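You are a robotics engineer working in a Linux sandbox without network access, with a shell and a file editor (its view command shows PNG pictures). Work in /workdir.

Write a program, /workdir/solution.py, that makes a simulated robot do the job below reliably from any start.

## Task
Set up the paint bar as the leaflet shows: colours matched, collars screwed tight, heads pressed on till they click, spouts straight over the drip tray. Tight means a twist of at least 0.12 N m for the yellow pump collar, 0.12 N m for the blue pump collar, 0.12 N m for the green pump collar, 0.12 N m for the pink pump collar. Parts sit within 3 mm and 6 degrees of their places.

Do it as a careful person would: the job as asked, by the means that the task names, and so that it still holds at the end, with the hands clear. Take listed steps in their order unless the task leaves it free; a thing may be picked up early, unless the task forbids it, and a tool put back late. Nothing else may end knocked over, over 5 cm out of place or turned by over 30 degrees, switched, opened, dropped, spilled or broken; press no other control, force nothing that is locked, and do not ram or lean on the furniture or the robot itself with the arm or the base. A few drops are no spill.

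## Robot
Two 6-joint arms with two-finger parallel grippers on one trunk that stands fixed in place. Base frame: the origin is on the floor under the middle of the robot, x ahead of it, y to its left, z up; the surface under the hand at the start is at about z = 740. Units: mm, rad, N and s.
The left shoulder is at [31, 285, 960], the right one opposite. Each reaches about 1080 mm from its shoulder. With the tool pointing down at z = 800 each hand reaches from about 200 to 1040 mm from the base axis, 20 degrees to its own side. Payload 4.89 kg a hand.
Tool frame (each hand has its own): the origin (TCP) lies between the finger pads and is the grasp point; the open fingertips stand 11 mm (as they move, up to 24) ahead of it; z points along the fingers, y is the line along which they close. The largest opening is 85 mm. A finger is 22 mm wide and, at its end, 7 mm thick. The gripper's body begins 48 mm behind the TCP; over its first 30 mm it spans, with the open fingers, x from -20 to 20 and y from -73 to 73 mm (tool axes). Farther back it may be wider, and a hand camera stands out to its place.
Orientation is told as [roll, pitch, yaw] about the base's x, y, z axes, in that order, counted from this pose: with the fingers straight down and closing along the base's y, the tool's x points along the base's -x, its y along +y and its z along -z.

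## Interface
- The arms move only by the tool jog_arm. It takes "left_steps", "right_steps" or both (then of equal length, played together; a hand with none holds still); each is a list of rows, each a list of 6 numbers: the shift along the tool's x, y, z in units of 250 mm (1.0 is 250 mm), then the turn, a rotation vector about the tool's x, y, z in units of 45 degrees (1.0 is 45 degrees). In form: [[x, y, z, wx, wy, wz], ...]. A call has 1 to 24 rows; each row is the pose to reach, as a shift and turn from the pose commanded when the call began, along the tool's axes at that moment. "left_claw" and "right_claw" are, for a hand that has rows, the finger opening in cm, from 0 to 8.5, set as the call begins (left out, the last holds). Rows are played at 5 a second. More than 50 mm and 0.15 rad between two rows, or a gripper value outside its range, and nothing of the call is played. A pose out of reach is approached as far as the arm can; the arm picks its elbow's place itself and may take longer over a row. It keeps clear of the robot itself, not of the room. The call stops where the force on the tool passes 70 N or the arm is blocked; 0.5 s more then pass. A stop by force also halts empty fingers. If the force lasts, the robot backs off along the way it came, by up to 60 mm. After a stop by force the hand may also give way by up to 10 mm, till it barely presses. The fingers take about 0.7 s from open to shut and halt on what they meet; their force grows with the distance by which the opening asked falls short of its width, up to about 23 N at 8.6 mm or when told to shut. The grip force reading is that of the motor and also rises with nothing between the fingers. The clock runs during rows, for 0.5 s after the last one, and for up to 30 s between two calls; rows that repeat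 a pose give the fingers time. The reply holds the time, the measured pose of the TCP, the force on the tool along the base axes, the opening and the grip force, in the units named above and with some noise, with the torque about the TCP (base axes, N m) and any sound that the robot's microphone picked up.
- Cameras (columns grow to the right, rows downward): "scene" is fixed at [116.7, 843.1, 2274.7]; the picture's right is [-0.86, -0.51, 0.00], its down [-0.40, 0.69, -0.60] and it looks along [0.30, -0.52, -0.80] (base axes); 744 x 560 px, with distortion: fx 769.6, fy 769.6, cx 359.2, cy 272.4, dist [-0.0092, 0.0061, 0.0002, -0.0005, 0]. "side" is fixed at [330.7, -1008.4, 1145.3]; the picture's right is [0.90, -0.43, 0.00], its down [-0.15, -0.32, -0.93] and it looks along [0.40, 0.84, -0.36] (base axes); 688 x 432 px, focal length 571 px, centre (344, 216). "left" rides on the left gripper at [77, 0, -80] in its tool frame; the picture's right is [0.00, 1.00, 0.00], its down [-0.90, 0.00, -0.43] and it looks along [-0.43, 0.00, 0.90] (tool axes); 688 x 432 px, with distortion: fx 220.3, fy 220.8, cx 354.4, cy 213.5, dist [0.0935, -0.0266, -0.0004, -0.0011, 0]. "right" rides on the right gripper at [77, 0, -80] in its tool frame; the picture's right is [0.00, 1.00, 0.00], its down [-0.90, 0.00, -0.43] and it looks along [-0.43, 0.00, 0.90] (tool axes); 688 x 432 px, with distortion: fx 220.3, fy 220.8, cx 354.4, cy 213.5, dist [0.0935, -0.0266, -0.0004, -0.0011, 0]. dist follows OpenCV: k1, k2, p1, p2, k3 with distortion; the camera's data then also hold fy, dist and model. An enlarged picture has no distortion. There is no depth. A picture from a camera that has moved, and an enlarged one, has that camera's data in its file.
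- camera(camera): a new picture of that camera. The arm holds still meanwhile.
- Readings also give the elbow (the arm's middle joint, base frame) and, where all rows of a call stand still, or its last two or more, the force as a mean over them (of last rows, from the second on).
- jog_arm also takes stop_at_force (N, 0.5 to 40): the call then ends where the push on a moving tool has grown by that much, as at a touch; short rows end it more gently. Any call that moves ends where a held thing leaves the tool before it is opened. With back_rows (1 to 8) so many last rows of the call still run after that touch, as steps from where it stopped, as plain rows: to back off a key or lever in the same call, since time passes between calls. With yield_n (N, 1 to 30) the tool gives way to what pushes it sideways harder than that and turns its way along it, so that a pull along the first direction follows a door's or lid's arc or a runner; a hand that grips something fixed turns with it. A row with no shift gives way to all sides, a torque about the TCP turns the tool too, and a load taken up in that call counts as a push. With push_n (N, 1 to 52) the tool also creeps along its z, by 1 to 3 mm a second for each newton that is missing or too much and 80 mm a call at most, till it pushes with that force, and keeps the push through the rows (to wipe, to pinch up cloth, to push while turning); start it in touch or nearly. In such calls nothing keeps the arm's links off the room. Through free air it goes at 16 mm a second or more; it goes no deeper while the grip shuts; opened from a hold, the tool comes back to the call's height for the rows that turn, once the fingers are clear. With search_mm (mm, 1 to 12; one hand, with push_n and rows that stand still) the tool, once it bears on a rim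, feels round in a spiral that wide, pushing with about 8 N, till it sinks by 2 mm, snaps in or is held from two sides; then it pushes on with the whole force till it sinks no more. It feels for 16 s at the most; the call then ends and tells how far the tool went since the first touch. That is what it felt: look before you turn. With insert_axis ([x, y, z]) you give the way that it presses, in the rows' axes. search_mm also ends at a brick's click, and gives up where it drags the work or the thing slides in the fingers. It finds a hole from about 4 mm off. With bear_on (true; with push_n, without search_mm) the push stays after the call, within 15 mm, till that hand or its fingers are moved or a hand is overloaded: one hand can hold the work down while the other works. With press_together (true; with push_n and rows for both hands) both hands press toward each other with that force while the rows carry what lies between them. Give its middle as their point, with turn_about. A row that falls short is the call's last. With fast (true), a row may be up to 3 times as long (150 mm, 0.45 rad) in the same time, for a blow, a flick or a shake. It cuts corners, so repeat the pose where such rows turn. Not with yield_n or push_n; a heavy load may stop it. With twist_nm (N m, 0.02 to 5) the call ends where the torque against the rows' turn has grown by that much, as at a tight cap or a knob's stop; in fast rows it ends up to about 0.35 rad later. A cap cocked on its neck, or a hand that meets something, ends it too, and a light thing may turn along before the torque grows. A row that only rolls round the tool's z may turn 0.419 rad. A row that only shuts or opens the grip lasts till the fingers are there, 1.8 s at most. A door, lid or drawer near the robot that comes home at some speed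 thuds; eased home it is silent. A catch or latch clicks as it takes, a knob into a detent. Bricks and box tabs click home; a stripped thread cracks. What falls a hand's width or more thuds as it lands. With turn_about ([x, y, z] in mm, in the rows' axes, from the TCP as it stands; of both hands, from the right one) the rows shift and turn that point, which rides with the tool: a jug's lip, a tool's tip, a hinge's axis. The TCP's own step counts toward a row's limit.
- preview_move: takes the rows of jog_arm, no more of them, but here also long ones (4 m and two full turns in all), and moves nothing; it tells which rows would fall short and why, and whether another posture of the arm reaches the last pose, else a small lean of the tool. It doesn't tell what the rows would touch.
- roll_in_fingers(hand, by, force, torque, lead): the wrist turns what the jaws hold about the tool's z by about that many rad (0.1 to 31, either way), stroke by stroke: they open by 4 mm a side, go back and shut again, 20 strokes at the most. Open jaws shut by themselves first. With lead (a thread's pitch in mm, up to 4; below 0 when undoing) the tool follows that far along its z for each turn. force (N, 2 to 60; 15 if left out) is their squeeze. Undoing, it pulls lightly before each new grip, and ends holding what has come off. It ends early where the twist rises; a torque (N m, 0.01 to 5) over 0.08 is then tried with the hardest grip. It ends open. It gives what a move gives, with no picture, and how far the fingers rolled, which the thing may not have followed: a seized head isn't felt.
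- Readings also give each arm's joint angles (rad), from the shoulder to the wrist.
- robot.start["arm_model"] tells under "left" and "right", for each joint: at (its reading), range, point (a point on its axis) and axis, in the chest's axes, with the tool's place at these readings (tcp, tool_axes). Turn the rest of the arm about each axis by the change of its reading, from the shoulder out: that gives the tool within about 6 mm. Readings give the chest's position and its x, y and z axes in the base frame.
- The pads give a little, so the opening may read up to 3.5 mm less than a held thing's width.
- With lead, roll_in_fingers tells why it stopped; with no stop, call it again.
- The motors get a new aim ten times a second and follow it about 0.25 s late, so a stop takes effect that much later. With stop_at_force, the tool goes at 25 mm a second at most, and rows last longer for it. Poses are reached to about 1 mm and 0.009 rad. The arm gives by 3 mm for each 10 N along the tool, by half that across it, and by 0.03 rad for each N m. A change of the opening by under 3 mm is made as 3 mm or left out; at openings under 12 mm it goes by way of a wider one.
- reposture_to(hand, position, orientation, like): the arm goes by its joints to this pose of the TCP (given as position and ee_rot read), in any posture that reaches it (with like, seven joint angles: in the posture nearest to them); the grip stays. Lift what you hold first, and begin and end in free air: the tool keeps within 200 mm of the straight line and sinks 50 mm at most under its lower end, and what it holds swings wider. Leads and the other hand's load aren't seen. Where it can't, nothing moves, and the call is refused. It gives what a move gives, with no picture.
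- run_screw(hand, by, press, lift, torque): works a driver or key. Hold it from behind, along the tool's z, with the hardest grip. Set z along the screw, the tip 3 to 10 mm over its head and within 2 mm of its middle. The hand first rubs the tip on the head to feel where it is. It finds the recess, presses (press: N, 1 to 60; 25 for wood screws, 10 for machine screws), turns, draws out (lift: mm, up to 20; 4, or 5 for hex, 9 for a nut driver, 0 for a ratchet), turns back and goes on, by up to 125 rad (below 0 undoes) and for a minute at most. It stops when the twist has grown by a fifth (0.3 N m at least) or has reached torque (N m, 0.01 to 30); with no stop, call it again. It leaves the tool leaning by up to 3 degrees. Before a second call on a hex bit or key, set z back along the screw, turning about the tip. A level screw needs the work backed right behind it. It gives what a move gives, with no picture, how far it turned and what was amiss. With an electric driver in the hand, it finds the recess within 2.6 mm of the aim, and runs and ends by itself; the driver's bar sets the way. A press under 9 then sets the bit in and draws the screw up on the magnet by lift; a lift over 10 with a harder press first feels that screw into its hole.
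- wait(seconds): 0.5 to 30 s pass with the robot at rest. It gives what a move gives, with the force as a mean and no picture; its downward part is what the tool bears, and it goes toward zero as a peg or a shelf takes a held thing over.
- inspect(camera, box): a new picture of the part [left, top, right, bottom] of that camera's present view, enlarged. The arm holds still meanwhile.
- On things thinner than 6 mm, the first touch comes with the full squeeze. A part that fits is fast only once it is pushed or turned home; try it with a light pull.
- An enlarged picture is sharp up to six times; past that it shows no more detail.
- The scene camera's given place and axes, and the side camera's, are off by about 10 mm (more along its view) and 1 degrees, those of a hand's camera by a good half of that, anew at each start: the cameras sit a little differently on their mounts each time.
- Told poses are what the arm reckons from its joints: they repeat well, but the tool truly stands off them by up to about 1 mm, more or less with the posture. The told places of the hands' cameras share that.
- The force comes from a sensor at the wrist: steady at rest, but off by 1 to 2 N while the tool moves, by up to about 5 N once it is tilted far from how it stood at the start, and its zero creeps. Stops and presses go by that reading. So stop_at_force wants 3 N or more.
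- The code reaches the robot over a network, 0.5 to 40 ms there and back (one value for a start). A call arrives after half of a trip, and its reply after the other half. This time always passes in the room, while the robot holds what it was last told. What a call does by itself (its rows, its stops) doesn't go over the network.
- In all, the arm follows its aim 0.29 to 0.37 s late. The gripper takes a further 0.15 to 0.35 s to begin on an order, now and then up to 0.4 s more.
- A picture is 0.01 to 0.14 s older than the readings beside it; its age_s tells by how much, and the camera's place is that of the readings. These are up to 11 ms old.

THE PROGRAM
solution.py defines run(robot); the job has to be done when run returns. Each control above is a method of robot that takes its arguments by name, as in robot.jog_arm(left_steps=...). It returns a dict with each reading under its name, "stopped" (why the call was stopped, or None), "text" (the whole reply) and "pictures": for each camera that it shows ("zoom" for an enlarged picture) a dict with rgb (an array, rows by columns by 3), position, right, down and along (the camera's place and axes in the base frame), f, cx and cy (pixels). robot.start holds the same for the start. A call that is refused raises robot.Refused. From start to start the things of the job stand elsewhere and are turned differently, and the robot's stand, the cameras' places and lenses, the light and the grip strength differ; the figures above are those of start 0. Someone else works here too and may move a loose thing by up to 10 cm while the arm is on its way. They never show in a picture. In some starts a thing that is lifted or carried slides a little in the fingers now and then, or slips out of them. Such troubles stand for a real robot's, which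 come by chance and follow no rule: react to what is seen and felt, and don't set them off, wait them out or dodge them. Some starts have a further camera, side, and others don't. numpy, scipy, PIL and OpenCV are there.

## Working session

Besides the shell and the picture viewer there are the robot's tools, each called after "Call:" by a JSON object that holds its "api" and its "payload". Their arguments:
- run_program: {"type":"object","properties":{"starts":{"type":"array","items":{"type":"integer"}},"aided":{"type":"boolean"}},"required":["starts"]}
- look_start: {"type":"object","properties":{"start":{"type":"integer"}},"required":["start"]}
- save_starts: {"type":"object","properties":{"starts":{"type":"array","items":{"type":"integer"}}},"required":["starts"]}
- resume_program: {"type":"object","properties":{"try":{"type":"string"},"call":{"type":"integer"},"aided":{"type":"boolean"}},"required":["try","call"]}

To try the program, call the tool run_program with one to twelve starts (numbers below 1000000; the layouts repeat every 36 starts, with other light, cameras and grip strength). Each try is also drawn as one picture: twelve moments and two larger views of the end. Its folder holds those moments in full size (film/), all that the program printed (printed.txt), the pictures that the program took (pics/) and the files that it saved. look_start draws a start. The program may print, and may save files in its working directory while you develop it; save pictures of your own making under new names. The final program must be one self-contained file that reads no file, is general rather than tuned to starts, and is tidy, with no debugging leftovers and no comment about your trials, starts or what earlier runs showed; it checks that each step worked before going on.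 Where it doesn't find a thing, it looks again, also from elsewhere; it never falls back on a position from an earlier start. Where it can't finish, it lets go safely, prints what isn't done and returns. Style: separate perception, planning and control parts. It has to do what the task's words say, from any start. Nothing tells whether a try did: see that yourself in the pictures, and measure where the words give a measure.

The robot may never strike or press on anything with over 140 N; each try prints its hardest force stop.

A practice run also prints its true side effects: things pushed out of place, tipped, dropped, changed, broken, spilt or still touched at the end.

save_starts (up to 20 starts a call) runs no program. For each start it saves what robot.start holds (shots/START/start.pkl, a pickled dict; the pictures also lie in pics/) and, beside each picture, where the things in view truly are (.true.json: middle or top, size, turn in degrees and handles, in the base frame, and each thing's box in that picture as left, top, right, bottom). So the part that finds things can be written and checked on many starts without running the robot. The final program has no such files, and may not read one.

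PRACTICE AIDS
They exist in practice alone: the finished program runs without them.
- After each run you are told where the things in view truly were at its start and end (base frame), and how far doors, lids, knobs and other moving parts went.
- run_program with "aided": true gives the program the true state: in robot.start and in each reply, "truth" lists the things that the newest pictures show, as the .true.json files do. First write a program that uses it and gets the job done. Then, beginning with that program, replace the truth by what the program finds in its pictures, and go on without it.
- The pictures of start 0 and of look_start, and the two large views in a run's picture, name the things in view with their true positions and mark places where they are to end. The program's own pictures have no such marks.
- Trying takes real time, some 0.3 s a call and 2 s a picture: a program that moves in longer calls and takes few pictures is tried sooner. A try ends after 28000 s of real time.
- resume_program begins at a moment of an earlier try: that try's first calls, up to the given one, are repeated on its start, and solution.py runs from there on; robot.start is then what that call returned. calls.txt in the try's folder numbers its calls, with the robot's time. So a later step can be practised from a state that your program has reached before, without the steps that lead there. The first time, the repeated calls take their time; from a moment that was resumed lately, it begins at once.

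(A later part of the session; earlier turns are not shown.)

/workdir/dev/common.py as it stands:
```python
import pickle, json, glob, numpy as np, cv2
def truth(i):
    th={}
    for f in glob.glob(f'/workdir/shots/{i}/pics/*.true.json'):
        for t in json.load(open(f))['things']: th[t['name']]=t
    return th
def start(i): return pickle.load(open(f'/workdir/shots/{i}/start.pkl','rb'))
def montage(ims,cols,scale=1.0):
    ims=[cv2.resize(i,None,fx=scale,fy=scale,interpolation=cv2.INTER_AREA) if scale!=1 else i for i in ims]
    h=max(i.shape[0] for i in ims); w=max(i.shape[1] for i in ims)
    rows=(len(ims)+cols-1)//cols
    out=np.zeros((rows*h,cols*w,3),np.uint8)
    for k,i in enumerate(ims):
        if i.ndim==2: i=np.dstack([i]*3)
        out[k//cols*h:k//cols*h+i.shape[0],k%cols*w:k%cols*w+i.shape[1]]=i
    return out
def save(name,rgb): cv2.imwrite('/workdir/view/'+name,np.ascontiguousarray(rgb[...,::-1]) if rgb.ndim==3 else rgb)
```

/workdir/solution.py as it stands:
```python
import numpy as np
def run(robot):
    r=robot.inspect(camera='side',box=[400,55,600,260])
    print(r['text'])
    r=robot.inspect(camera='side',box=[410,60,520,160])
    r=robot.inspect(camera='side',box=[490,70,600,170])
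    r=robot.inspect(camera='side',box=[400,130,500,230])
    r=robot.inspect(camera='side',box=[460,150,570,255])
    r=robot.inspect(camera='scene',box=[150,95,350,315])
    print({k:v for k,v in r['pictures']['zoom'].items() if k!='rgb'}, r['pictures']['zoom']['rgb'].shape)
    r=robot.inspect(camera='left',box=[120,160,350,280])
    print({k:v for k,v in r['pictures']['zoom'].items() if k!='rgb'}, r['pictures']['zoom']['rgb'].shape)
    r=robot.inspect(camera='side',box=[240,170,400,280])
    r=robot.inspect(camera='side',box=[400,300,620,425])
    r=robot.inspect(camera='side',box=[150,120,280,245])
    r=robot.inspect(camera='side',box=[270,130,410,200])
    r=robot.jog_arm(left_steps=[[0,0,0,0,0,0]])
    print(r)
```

View /workdir/view/scenes1.png

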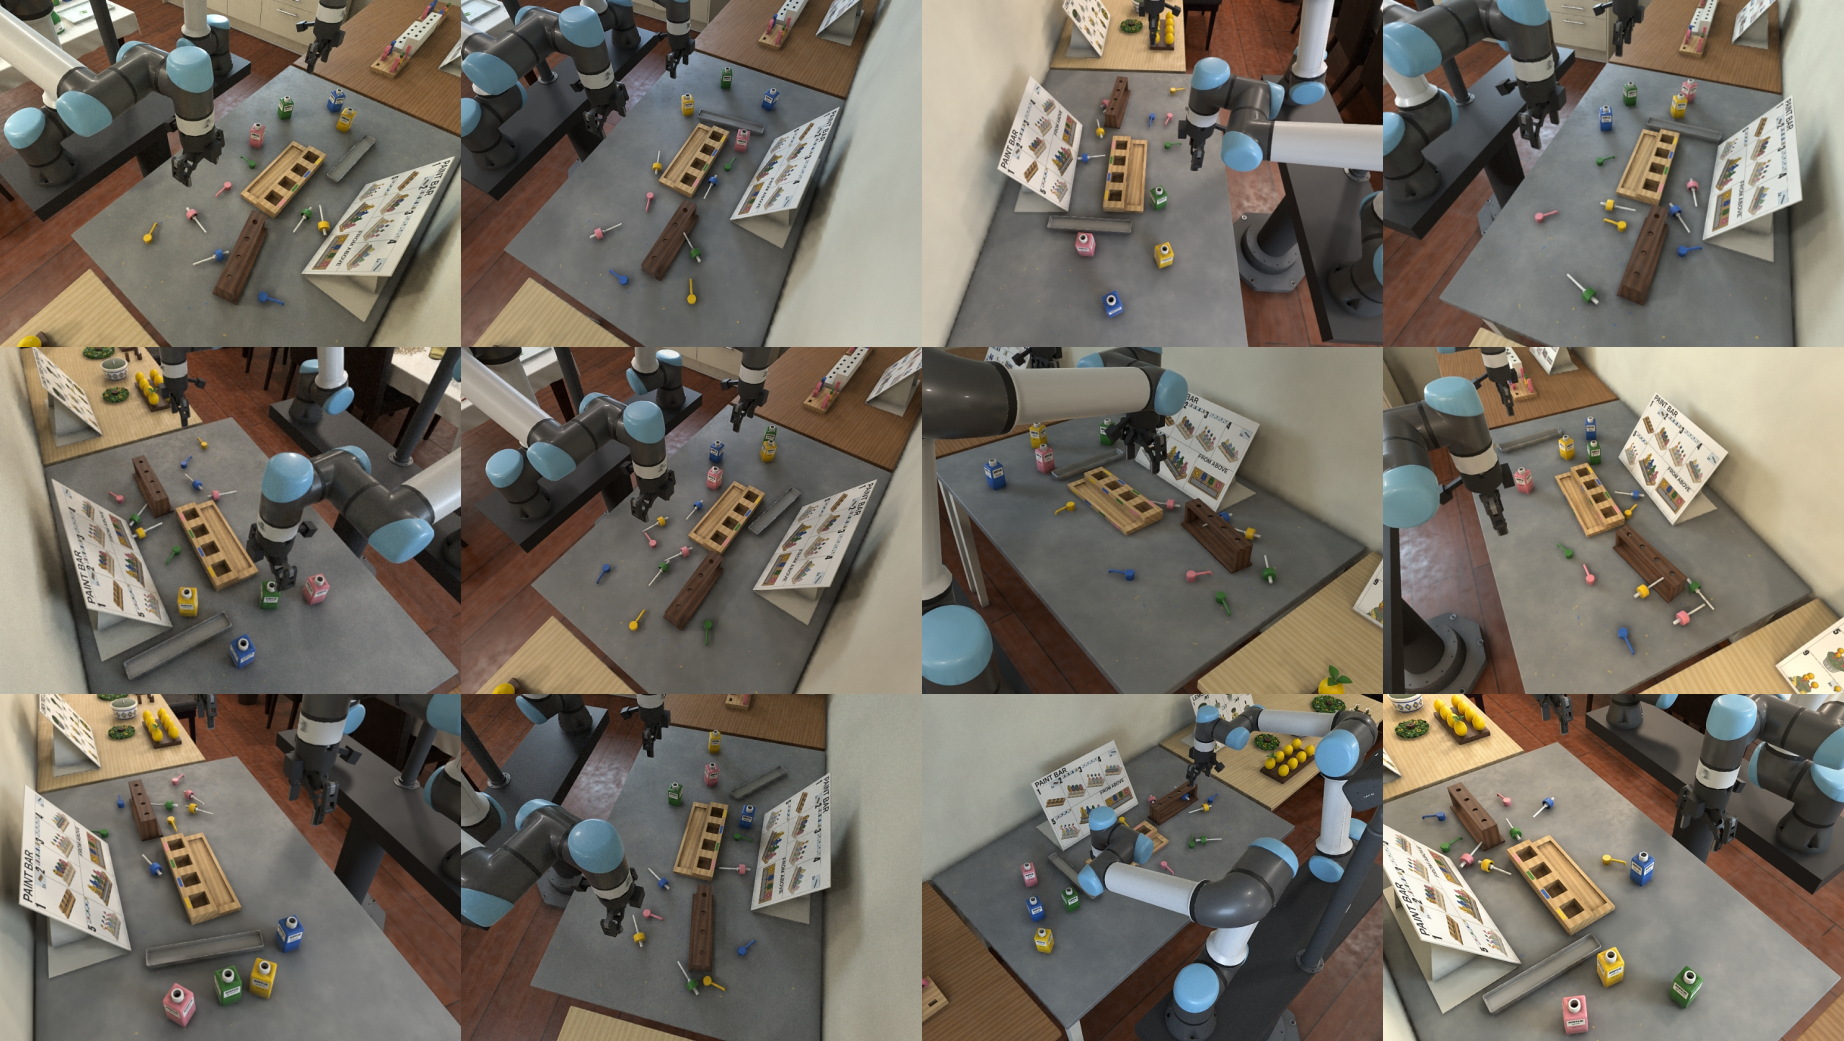

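View /workdir/view/scenes2.png

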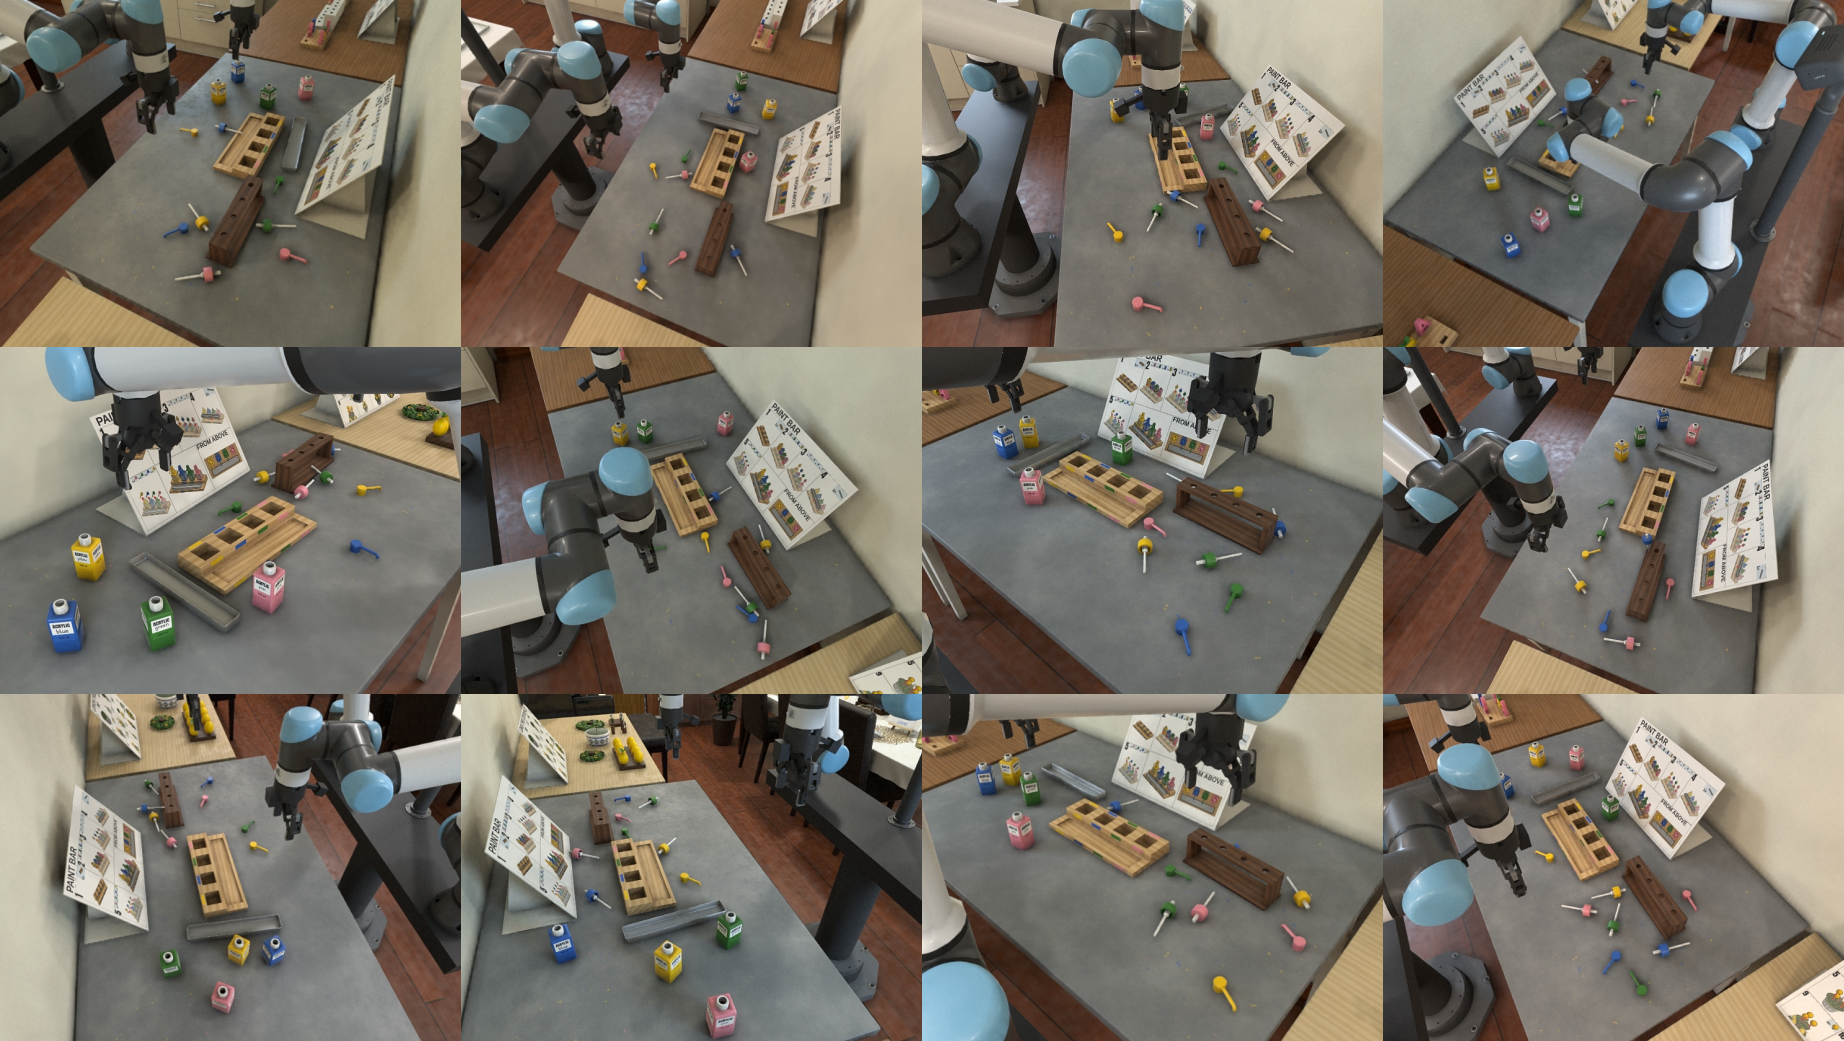

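View /workdir/view/maps0.png

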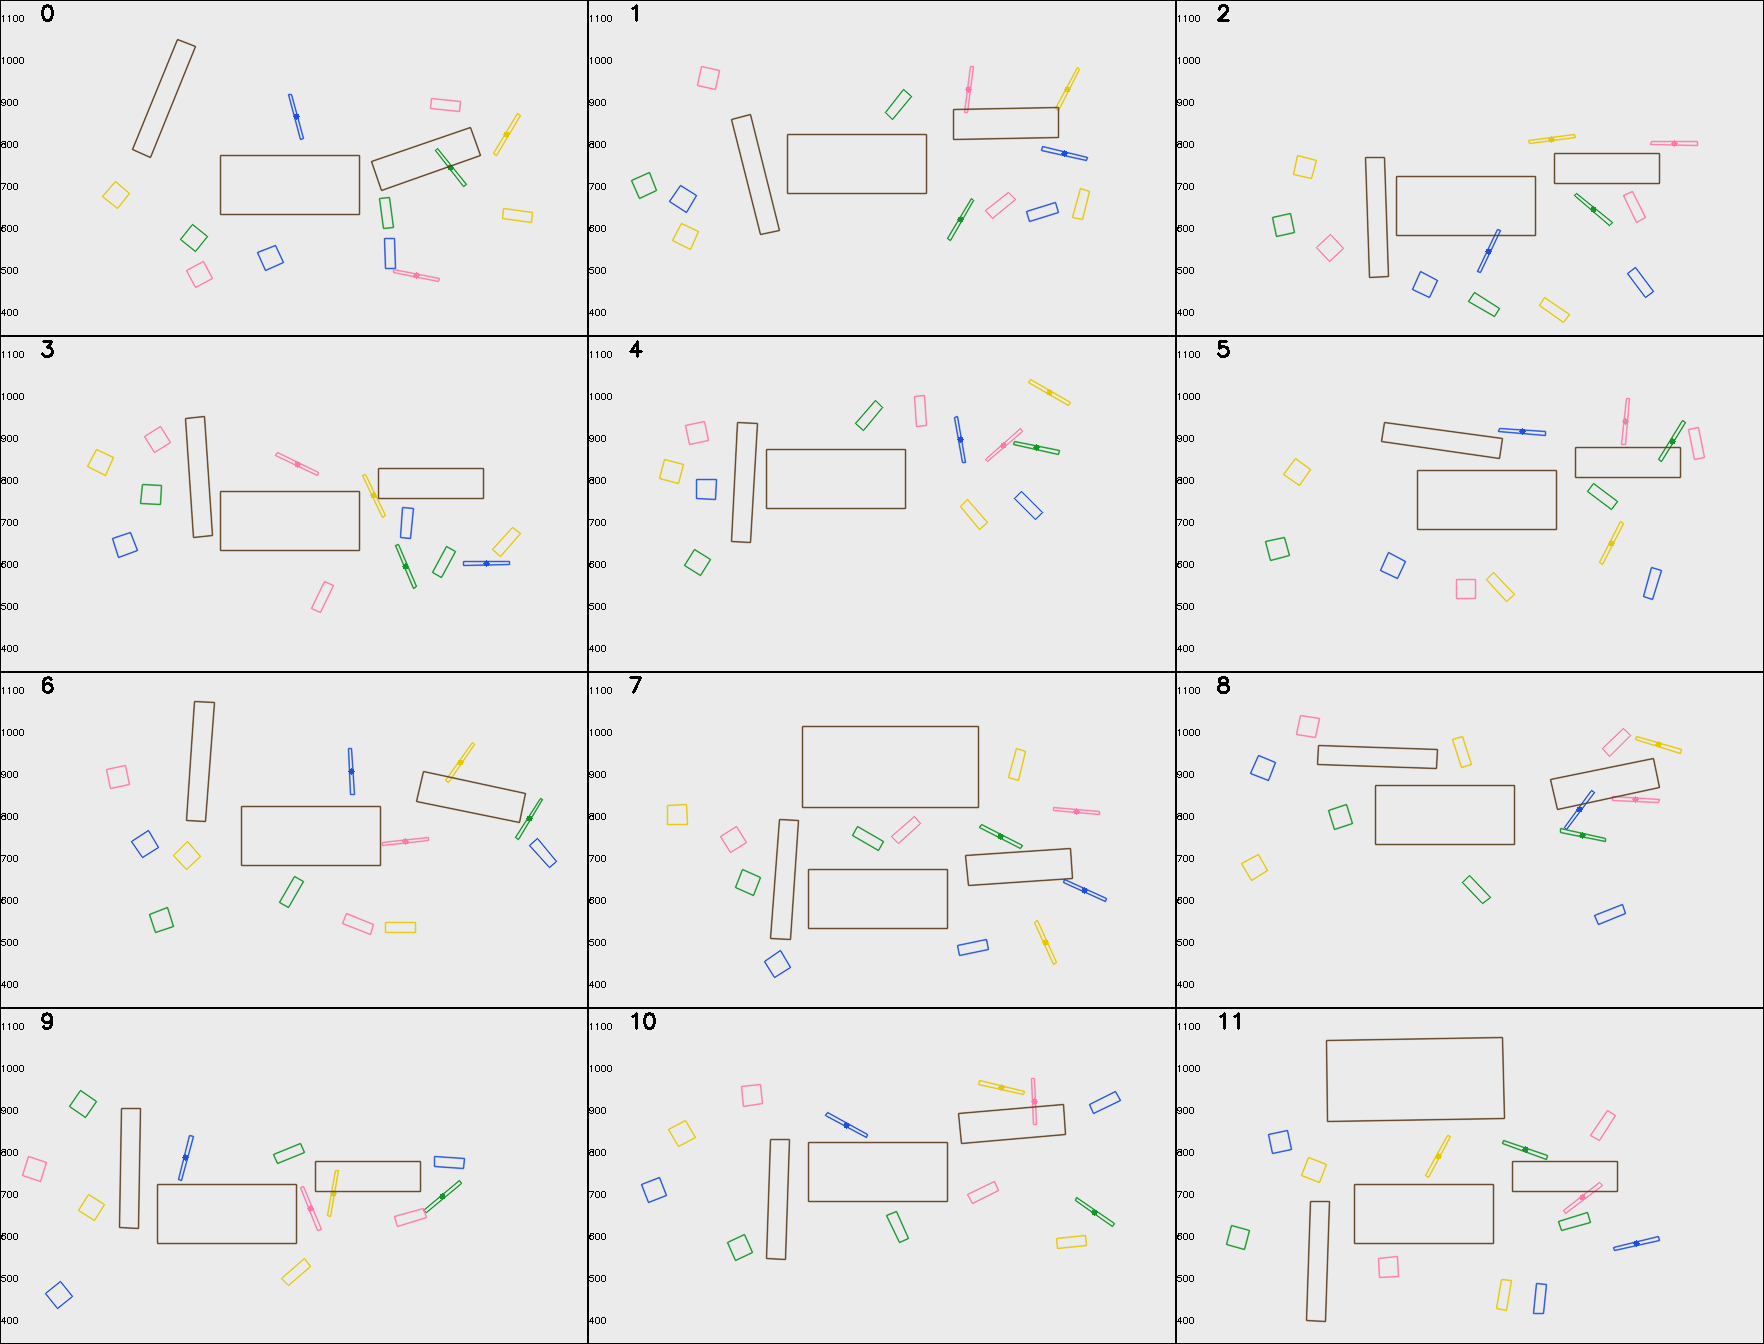

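View /workdir/view/maps1.png

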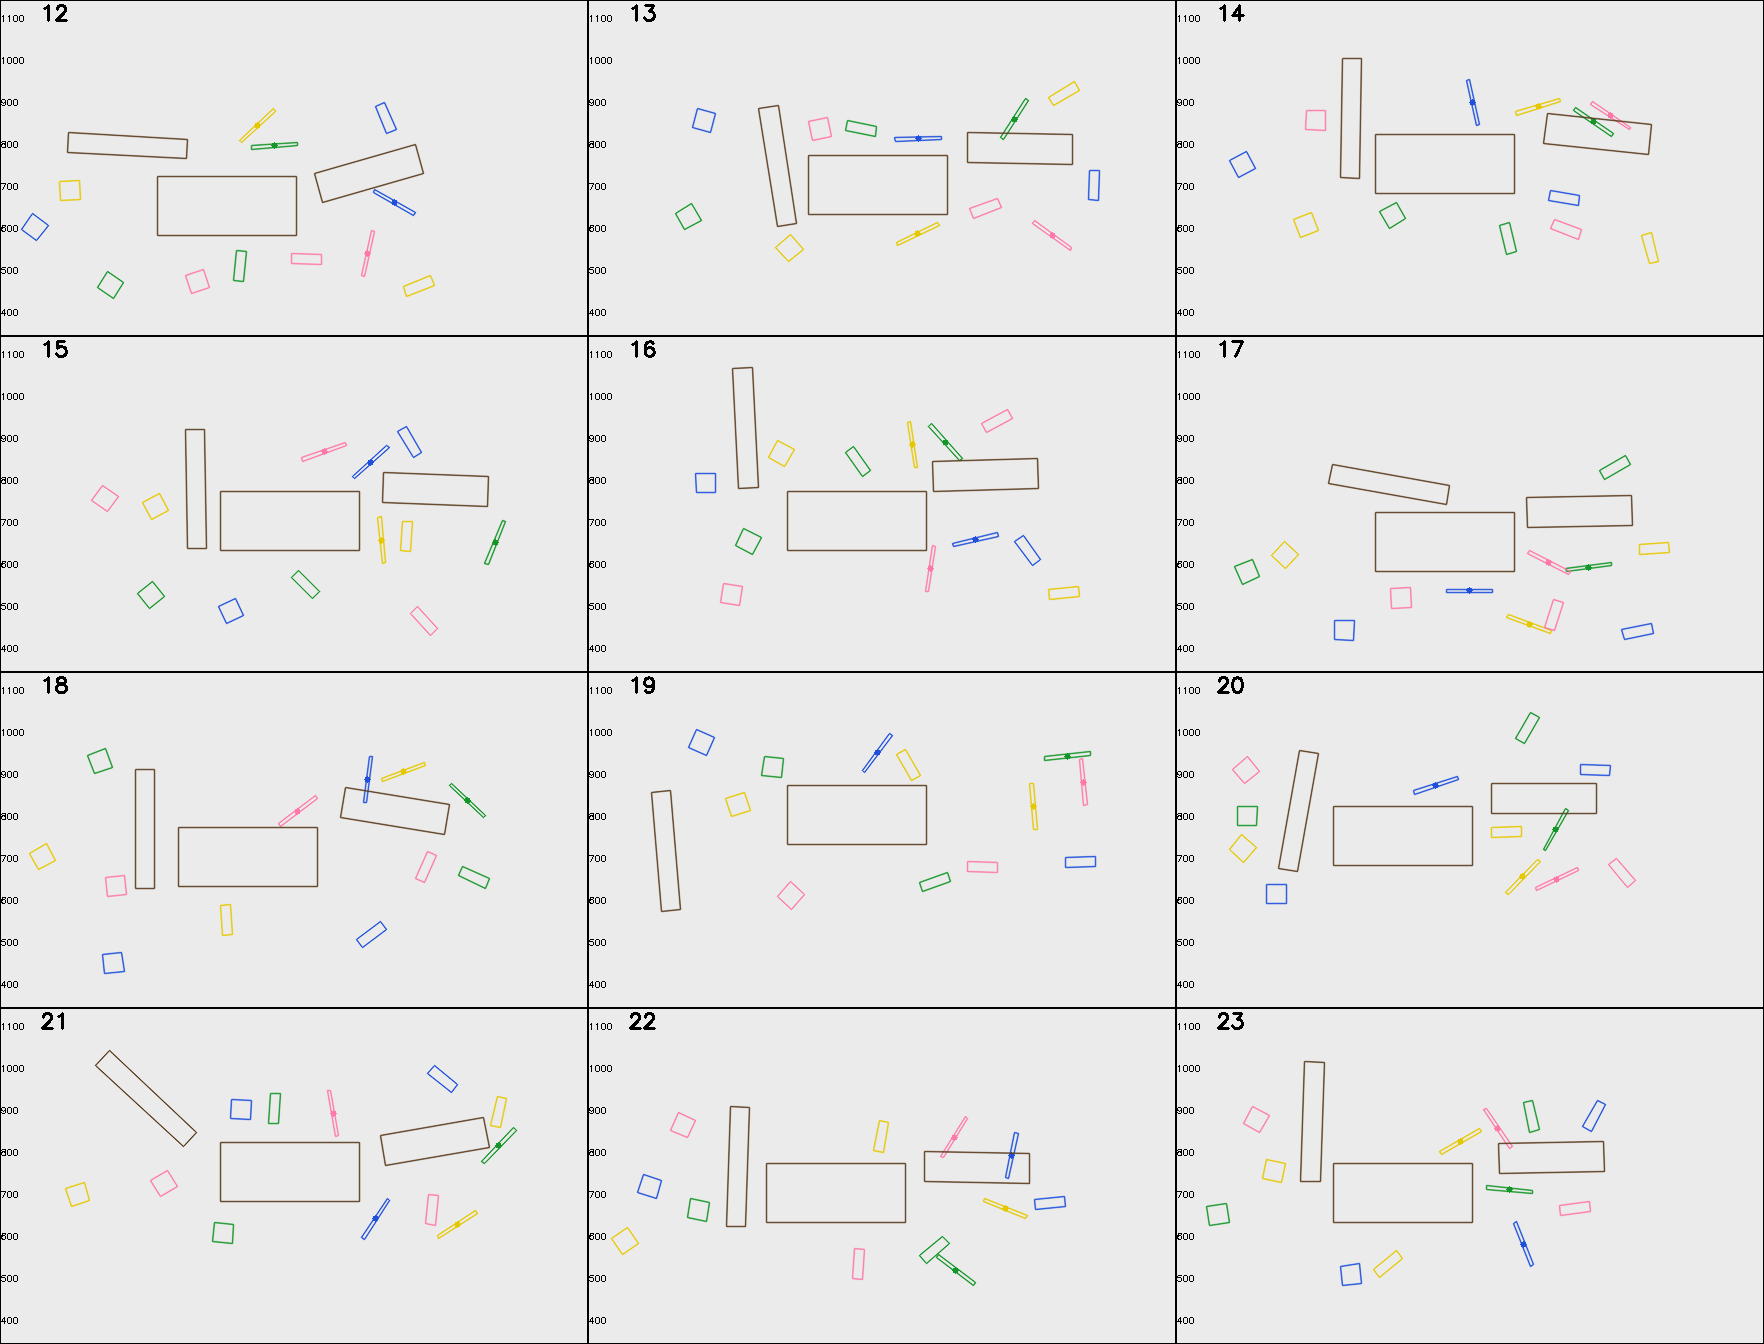

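View /workdir/view/maps2.png

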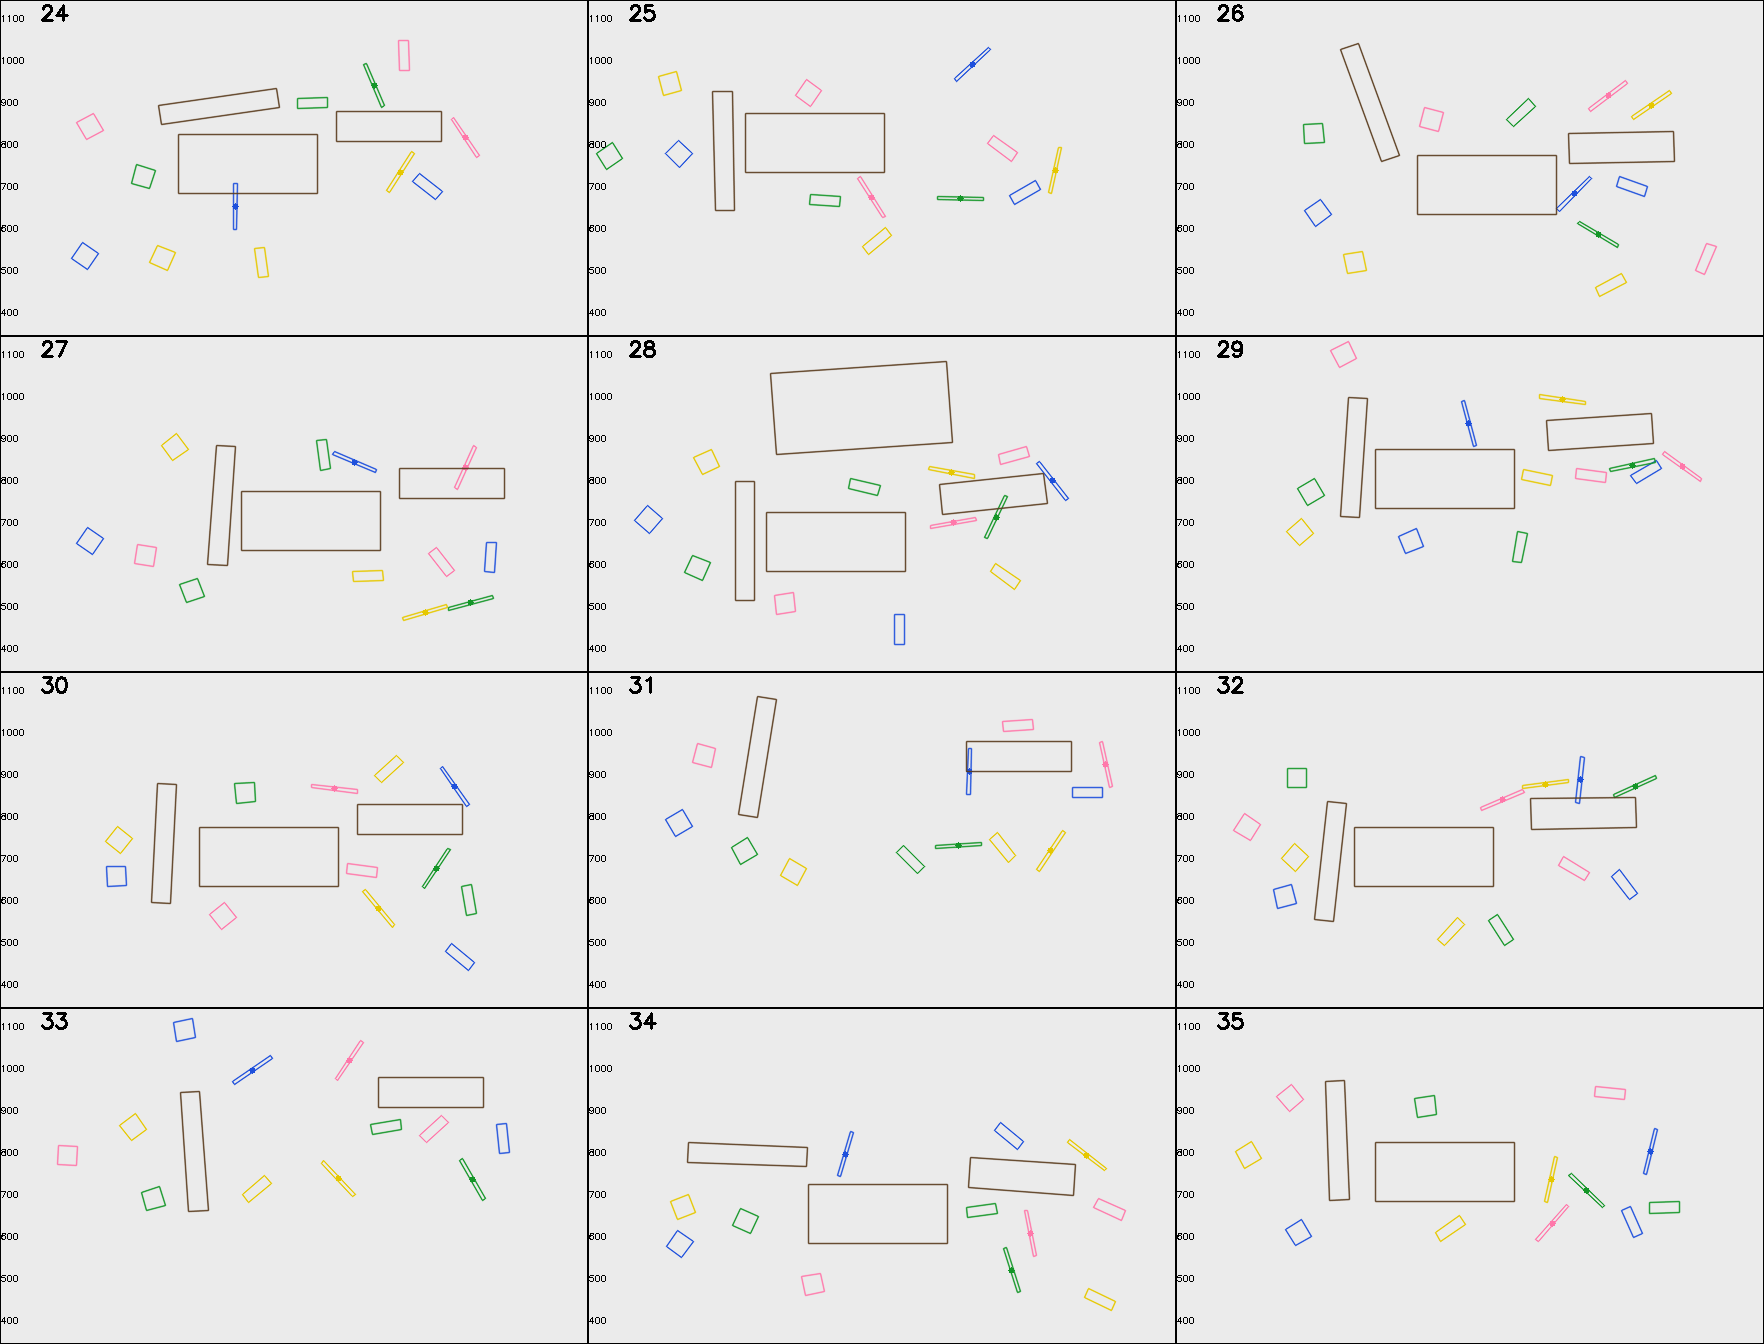

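```bash
cd /workdir
cat > dev/xlib.py <<'E'
import numpy as np, pickle, time, json
from scipy.spatial.transform import Rotation as Rot
R0=np.diag([-1.,1.,-1.])
def tool_rot(yaw,tilt=0.,roll=0.):
    return Rot.from_euler('xyz',[np.radians(roll),-np.radians(tilt),np.radians(yaw)]).as_matrix()@R0
class X:
    def __init__(s,robot):
        s.r=robot; s.last=robot.start; s.log=[]
    def pose(s,h):
        return np.array(s.last[h+'_position']),Rot.from_euler('xyz',s.last[h+'_ee_rot']).as_matrix()@R0
    def call(s,name,**k):
        t=time.time()
        r=getattr(s.r,name)(**k)
        if 'left_position' in r: s.last=r
        s.dt=time.time()-t
        return r
    def brief(s,h,tag=''):
        r=s.last
        extra=[l for l in r['text'].split('\n') if not l.startswith(('left','right','chest','time'))]
        print(tag,'t',r['time'],'dt %.1f'%s.dt,h,r[h+'_position'],r[h+'_ee_rot'],'F',r[h+'_ft_force'],r.get(h+'_mean force'),'T',r[h+'_ft_torque'],'gap',r[h+'_finger_gap'],r[h+'_grasp_force'],'q',r[h+'_joint angles'],r['stopped'],extra)
    def move(s,h,p,R=None,claw=None,step=45.,hold=1,**k):
        for it in range(4):
            p0,Ra=s.pose(h)
            if R is None: R=Ra
            d=Ra.T@(np.array(p,float)-p0); w=Rot.from_matrix(Ra.T@R).as_rotvec()
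            n=max(1,int(np.ceil(max(np.linalg.norm(d)/step,np.linalg.norm(w)/0.14))))
            m=min(n,24-hold)
            rows=[list(np.r_[d*i/n/250,w*i/n/(np.pi/4)]) for i in range(1,m+1)]
            rows+=[rows[-1]]*hold
            a={h+'_steps':[[float(x) for x in r] for r in rows]}
            if claw is not None: a[h+'_claw']=claw/10
            r=s.call('jog_arm',**a,**k)
            if m==n or r['stopped']: return r
    def grip(s,h,mm,n=4):
        return s.call('jog_arm',**{h+'_steps':[[0]*6]*n,h+'_claw':mm/10})
    def pic(s,cam,tag='',box=None):
        r=s.call('camera',camera=cam) if box is None else s.call('inspect',camera=cam,box=[int(b) for b in box])
        p=r['pictures'][cam if box is None else 'zoom']
        s.log.append(dict(tag=tag,cam=cam,pic=p,box=box,read={k:v for k,v in s.last.items() if k not in('pictures','text','arm_model')},truth=r.get('truth')))
        return p
    def zoom_at(s,cam,P,half,tag='',ref=None):
        if ref is None:
            p0,R=s.pose(cam); c=p0+R@[77,0,-80]; A=np.array([R@[0,1,0],R@[-.9026,0,-.4303],R@[-.4303,0,.9026]]); f,cx,cy=220.3,354.4,213.5; W,H=688,432; k=(0.0935,-0.0266)
        else:
            c=ref['position'];A=np.array([ref['right'],ref['down'],ref['along']]);f,cx,cy=ref['f'],ref['cx'],ref['cy'];H,W=ref['rgb'].shape[:2];k=(0,0)
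        q=A@(np.array(P,float)-c); x=q[:2]/q[2]; r2=x@x; x=x*(1+k[0]*r2+k[1]*r2*r2)
        u,v=x*f+[cx,cy]; hh=max(half*f/q[2],H/12); hw=hh*W/H
        return s.pic(cam,tag,[max(0,u-hw),max(0,v-hh),min(W,u+hw),min(H,v+hh)])
    def dump(s,name='log.pkl'):
        pickle.dump(s.log,open(name,'wb'))
E
cat > dev/e1.py <<'E'
def run(robot):
    x=X(robot)
    print(robot.start.get('truth')[:1])
    side=robot.start['pictures']['side']
    L,Rr='left','right'
    # stand from several poses
    for p,yaw,tilt in [((700,-40,930),0,0),((720,-40,900),90,0),((700,-40,930),-60,-20),((640,-40,900),0,25),((700,0,900),40,-25)]:
        x.move(Rr,(564,-445,1031)) if False else None
        x.move(L,p,tool_rot(yaw,tilt)); x.brief(L,'stand')
        x.pic(L,'stand'); x.zoom_at(L,(709,-40,765),110,'stand')
    # leaflet
    x.move(L,(800,-40,950),tool_rot(0,25)); x.brief(L); x.pic(L,'leaflet'); x.zoom_at(L,(1000,-40,870),150,'leaflet')
    x.move(L,(700,200,950),tool_rot(0,0))
    # bottle
    for p,yaw,tilt in [((700,373,900),0,-25),((650,373,860),0,20),((686,373,880),50,0)]:
        x.move(L,p,tool_rot(yaw,tilt)); x.brief(L,'bottle'); x.zoom_at(L,(686,373,795),65,'bottle')
    x.move(L,(750,260,950),tool_rot(0,0))
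    for p,yaw,tilt in [((880,260,860),0,0),((900,260,860),68,0),((860,260,860),-22,20)]:
        x.move(L,p,tool_rot(yaw,tilt)); x.brief(L,'tray'); x.zoom_at(L,(916,260,750),130,'tray'); x.zoom_at(L,(800,307,750),45,'tray')
    x.move(L,(600,300,950),tool_rot(0,0))
    for p,yaw,tilt in [((830,-557,860),59,0),((830,-557,850),-31,0),((800,-557,860),0,20)]:
        x.move(Rr,(p[0],p[1],920),tool_rot(yaw,tilt));x.move(Rr,p,tool_rot(yaw,tilt)); x.brief(Rr,'collar'); x.zoom_at(Rr,(830,-557,756),65,'collar')
    for p,yaw,tilt in [((637,-582,810),-6,0),((637,-582,810),84,0),((610,-582,810),-6,25)]:
        x.move(Rr,(p[0],p[1],920),tool_rot(yaw,tilt));x.move(Rr,p,tool_rot(yaw,tilt)); x.brief(Rr,'head'); x.zoom_at(Rr,(637,-582,750),40,'head')
    for p,yaw,tilt in [((772,-364,930),19,0),((700,-390,900),19,25),((772,-364,930),-71,0)]:
        x.move(Rr,(p[0],p[1],930),tool_rot(yaw,tilt));x.move(Rr,p,tool_rot(yaw,tilt)); x.brief(Rr,'holder'); x.zoom_at(Rr,(772,-364,780),100,'holder')
    # the gripper itself
    x.move(Rr,(560,-500,900),tool_rot(-25,0))
    x.zoom_at('side',(560,-500,980),130,'grip',side)
    x.move(Rr,(560,-500,900),tool_rot(65,0))
    for g in (85,56,33,0):
        x.grip(Rr,g); x.brief(Rr,'grip')
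        x.zoom_at('side',(560,-500,960),100,'grip',side); x.pic(Rr,'grip')
    x.dump()
E
cat dev/xlib.py dev/e1.py > solution.py
```

```text
(no output)
```

Call:
{"api": "run_program", "payload": {"starts": [0], "aided": true}}

```text
start 0: the program ran to its end; ended at 86 s after 78 calls; force stops 0; side effects: none; picture: runs/004_start0/film.png
truly, at the start (base frame, mm): drip tray middle [916.0, 260.0, 750.0], turned 158.0 degrees; square yellow bottle middle [686.0, 373.0, 789.0], turned 140.0 degrees; square blue bottle middle [536.0, 6.0, 789.0], turned 24.0 degrees; square green bottle middle [584.0, 188.0, 789.0], turned 142.0 degrees; square pink bottle middle [497.0, 175.0, 789.0], turned -153.0 degrees; yellow pump collar middle [830.0, -557.0, 756.0], turned 59.0 degrees; yellow pump head middle [637.0, -582.0, 750.0], turned -6.0 degrees; blue pump collar middle [872.0, -55.0, 756.0], turned 105.0 degrees; blue pump head middle [547.0, -279.0, 750.0], turned 91.0 degrees; green pump collar middle [751.0, -423.0, 756.0], turned -52.0 degrees; green pump head middle [643.0, -270.0, 750.0], turned -83.0 degrees; pink pump collar middle [494.0, -341.0, 756.0], turned 169.0 degrees; pink pump head middle [901.0, -411.0, 750.0], turned 174.0 degrees; pump holder middle [772.0, -364.0, 780.0], turned -71.0 degrees; paint bar stand middle [709.0, -40.0, 758.0], turned -90.0 degrees
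truly, at the end (base frame, mm): drip tray middle [916.0, 260.0, 750.0], turned 158.0 degrees; square yellow bottle middle [686.0, 373.0, 789.0], turned 140.0 degrees; square blue bottle middle [536.0, 6.0, 789.0], turned 24.0 degrees; square green bottle middle [584.0, 188.0, 789.0], turned 142.0 degrees; square pink bottle middle [497.0, 175.0, 789.0], turned -153.0 degrees; yellow pump collar middle [830.0, -557.0, 756.0], turned 59.0 degrees; yellow pump head middle [637.0, -582.0, 750.0], turned -6.0 degrees; blue pump collar middle [872.0, -55.0, 756.0], turned 105.0 degrees; blue pump head middle [547.0, -279.0, 750.0], turned 91.0 degrees; green pump collar middle [751.0, -423.0, 756.0], turned -52.0 degrees; green pump head middle [643.0, -270.0, 750.0], turned -83.0 degrees; pink pump collar middle [494.0, -341.0, 756.0], turned 169.0 degrees; pink pump head middle [901.0, -411.0, 750.0], turned 174.0 degrees; pump holder middle [772.0, -364.0, 780.0], turned -71.0 degrees; paint bar stand middle [709.0, -40.0, 758.0], turned -90.0 degrees
830.1, -557.0, 860.3] [-0.002, 0.0, 1.026] F [0.0, -0.1, 0.2] None T [0.01, 0.01, 0.0] gap 85.1 0.1 q [-0.349, 0.812, 0.0, 1.154, 1.967, 1.571, -1.375] None []
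collar t 46.9 dt 0.5 right [829.4, -556.6, 850.1] [0.004, 0.005, -0.541] F [0.6, -0.5, 0.1] None T [0.07, 0.09, 0.0] gap 85.1 0.1 q [-0.349, 0.822, 0.0, 1.161, 1.979, 1.567, 0.192] None []
collar t 50.0 dt 1.7 right [799.8, -557.3, 860.3] [0.0, -0.349, 0.002] F [0.8, -0.7, -0.3] None T [0.11, 0.09, 0.02] gap 85.1 0.0 q [-0.407, 0.646, 0.0, 1.595, 2.564, 1.436, -0.386] None []
head t 53.2 dt 0.8 right [636.8, -582.8, 809.9] [0.002, -0.002, -0.105] F [0.3, 0.1, 0.4] None T [-0.02, 0.06, 0.0] gap 85.1 0.0 q [-0.501, 0.511, 0.0, 1.85, 2.363, 1.569, -0.396] None []
head t 57.9 dt 1.9 right [636.7, -581.7, 809.9] [0.002, 0.002, 1.466] F [0.0, 0.0, 0.4] None T [-0.01, 0.0, 0.01] gap 85.1 0.0 q [-0.499, 0.511, 0.0, 1.85, 2.36, 1.573, -1.965] None []
head t 62.7 dt 0.6 right [610.0, -581.5, 809.7] [0.0, -0.44, -0.106] F [1.2, -0.8, -0.1] None T [0.12, 0.14, 0.03] gap 85.1 0.1 q [-0.613, 0.454, 0.0, 2.227, 3.074, 1.363, -0.464] None []
holder t 66.0 dt 0.4 right [772.3, -364.2, 930.0] [0.0, 0.005, 0.332] F [-0.2, -0.5, -0.2] None T [0.06, -0.02, 0.01] gap 85.1 0.0 q [-0.11, 0.592, 0.0, 1.346, 1.934, 1.573, -0.442] None []
holder t 68.8 dt 1.4 right [699.9, -389.7, 899.7] [-0.003, -0.436, 0.333] F [1.0, -0.5, -0.4] None T [0.09, 0.1, 0.03] gap 85.1 0.0 q [-0.253, 0.367, 0.0, 1.977, 2.717, 1.337, -0.541] None []
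holder t 73.1 dt 0.4 right [772.3, -364.0, 930.9] [-0.002, 0.002, -1.234] F [-0.2, -0.4, -0.2] None T [0.04, -0.02, 0.0] gap 85.1 0.0 q [-0.11, 0.59, 0.0, 1.346, 1.934, 1.571, 1.124] None []
grip t 80.0 dt 1.1 right [560.3, -499.9, 900.2] [0.002, -0.005, 1.133] F [0.2, -0.5, -0.2] [0.15, -0.41, -0.25] T [0.07, 0.04, 0.01] gap 85.1 0.0 q [-0.429, 0.178, 0.0, 2.039, 2.215, 1.566, -1.562] None []
grip t 82.0 dt 0.6 right [560.2, -499.8, 900.2] [-0.005, -0.001, 1.133] F [-0.1, -0.5, 0.0] [-0.04, -0.49, -0.19] T [0.07, 0.0, 0.01] gap 56.0 0.0 q [-0.426, 0.176, 0.0, 2.042, 2.224, 1.569, -1.56] None []
grip t 84.0 dt 0.5 right [560.2, -499.8, 900.2] [-0.005, -0.001, 1.133] F [0.0, -0.5, -0.2] [-0.13, -0.49, -0.2] T [0.07, 0.01, 0.01] gap 33.3 0.0 q [-0.426, 0.176, 0.0, 2.042, 2.224, 1.569, -1.56] None []
grip t 86.0 dt 0.6 right [560.2, -499.8, 900.2] [-0.005, -0.001, 1.133] F [-0.2, -0.6, -0.2] [-0.13, -0.48, -0.21] T [0.08, -0.02, 0.01] gap 0.0 17.3 q [-0.426, 0.176, 0.0, 2.042, 2.224, 1.569, -1.56] None []
```

```bash
cd /workdir; ls runs runs/*/ | head -40
```

```text
runs:
002_start0
004_start0

runs/002_start0/:
calls.txt
film
film.png
pics
printed.txt
solution.py

runs/004_start0/:
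calls.txt
film
film.png
log.pkl
pics
printed.txt
solution.py
```

```bash
cd /workdir/dev; head -c 1500 ../runs/004_start0/printed.txt; python3 - <<'E'
from common import *
L=pickle.load(open('../runs/004_start0/log.pkl','rb'))
import collections
G=collections.defaultdict(list)
for k,e in enumerate(L): G[e['tag']].append(e['pic']['rgb']); 
print([(k,e['tag'],round(e['pic']['f'])) for k,e in enumerate(L)])
save('a.png',montage(G['stand'][1::2]+G['leaflet'][1:],2))
save('b.png',montage(G['bottle']+G['collar'],2))
save('c.png',montage(G['tray'],2))
save('d.png',montage(G['head']+G['holder'],2))
save('e.png',montage(G['grip'],3,0.9))
E
```

```text
[{'name': 'drip tray', 'centre': [916.0, 260.0, 750.0], 'size': [284.0, 46.0, 20.0], 'yaw': 158.0, 'tilt': 0, 'foot_top_z': [740.0, 760.0]}]
stand t 2.1 dt 1.3 left [699.0, -39.9, 929.7] [0.0, 0.0, 0.0] F [0.5, 0.8, 0.8] None T [-0.11, 0.08, 0.0] gap 85.1 0.1 q [0.452, 0.768, 0.0, 1.044, 1.812, 1.571, 0.452] None []
stand t 5.4 dt 1.5 left [720.8, -40.2, 900.2] [0.002, -0.003, 1.573] F [0.3, 0.3, 0.1] None T [-0.05, 0.04, 0.01] gap 85.1 0.0 q [0.442, 0.84, 0.0, 0.995, 1.829, 1.573, 2.014] None []
stand t 10.1 dt 1.8 left [700.1, -39.6, 930.5] [-0.002, 0.342, -1.047] F [-0.3, -1.2, -0.7] None T [0.18, -0.03, -0.04] gap 85.1 0.1 q [0.504, 1.031, 0.0, 0.515, 1.25, 1.744, -0.515] None []
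stand t 13.0 dt 1.4 left [639.6, -39.2, 899.7] [0.004, -0.436, -0.006] F [1.9, 1.1, -0.4] None T [-0.13, 0.19, -0.09] gap 85.1 0.1 q [0.562, 0.595, 0.0, 1.602, 2.571, 1.798, 0.515] None []
stand t 15.5 dt 1.3 left [700.1, -0.3, 899.9] [0.002, 0.435, 0.702] F [-0.7, 0.1, 1.4] None T [0.02, -0.14, 0.04] gap 85.1 0.1 q [0.291, 0.834, 0.0, 1.0, 1.583, 1.211, 0.946] None []
 t 18.0 dt 1.4 left [799.7, -40.3, 950.4] [-0.005, -0.435, 0.002] F [0.8, 1.4, -1.1] None T [-0.19, 0.04, -0.12] gap 85.1 0.1 q [0.452, 0.815, 0.0, 1.068, 2.281, 1.752, 0.417] None []
bottle t 22.0 dt 1.0 left [699.6, 373.9, 900.3] [0.0, 0.438, -0.002] F [-1.5, -1.0, 0.9] None T [0.12, -0.24, -0.02] gap 85.1 0.1 q [-0.119, 0.688, 0.0, 1.211, 1.464, 1.621, -0.11] None []
bottle t 24.1 dt 1.1 left [650.4, 373.0, 860.0] [0.0, -0.348, [(0, 'stand', 220), (1, 'stand', 518), (2, 'stand', 220), (3, 'stand', 459), (4, 'stand', 220), (5, 'stand', 543), (6, 'stand', 220), (7, 'stand', 492), (8, 'stand', 220), (9, 'stand', 483), (10, 'leaflet', 220), (11, 'leaflet', 467), (12, 'bottle', 711), (13, 'bottle', 598), (14, 'bottle', 612), (15, 'tray', 380), (16, 'tray', 846), (17, 'tray', 356), (18, 'tray', 1005), (19, 'tray', 378), (20, 'tray', 651), (21, 'collar', 671), (22, 'collar', 644), (23, 'collar', 672), (24, 'head', 873), (25, 'head', 867), (26, 'head', 891), (27, 'holder', 532), (28, 'holder', 531), (29, 'holder', 535), (30, 'grip', 963), (31, 'grip', 1264), (32, 'grip', 220), (33, 'grip', 1264), (34, 'grip', 220), (35, 'grip', 1264), (36, 'grip', 220), (37, 'grip', 1264), (38, 'grip', 220)]
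```

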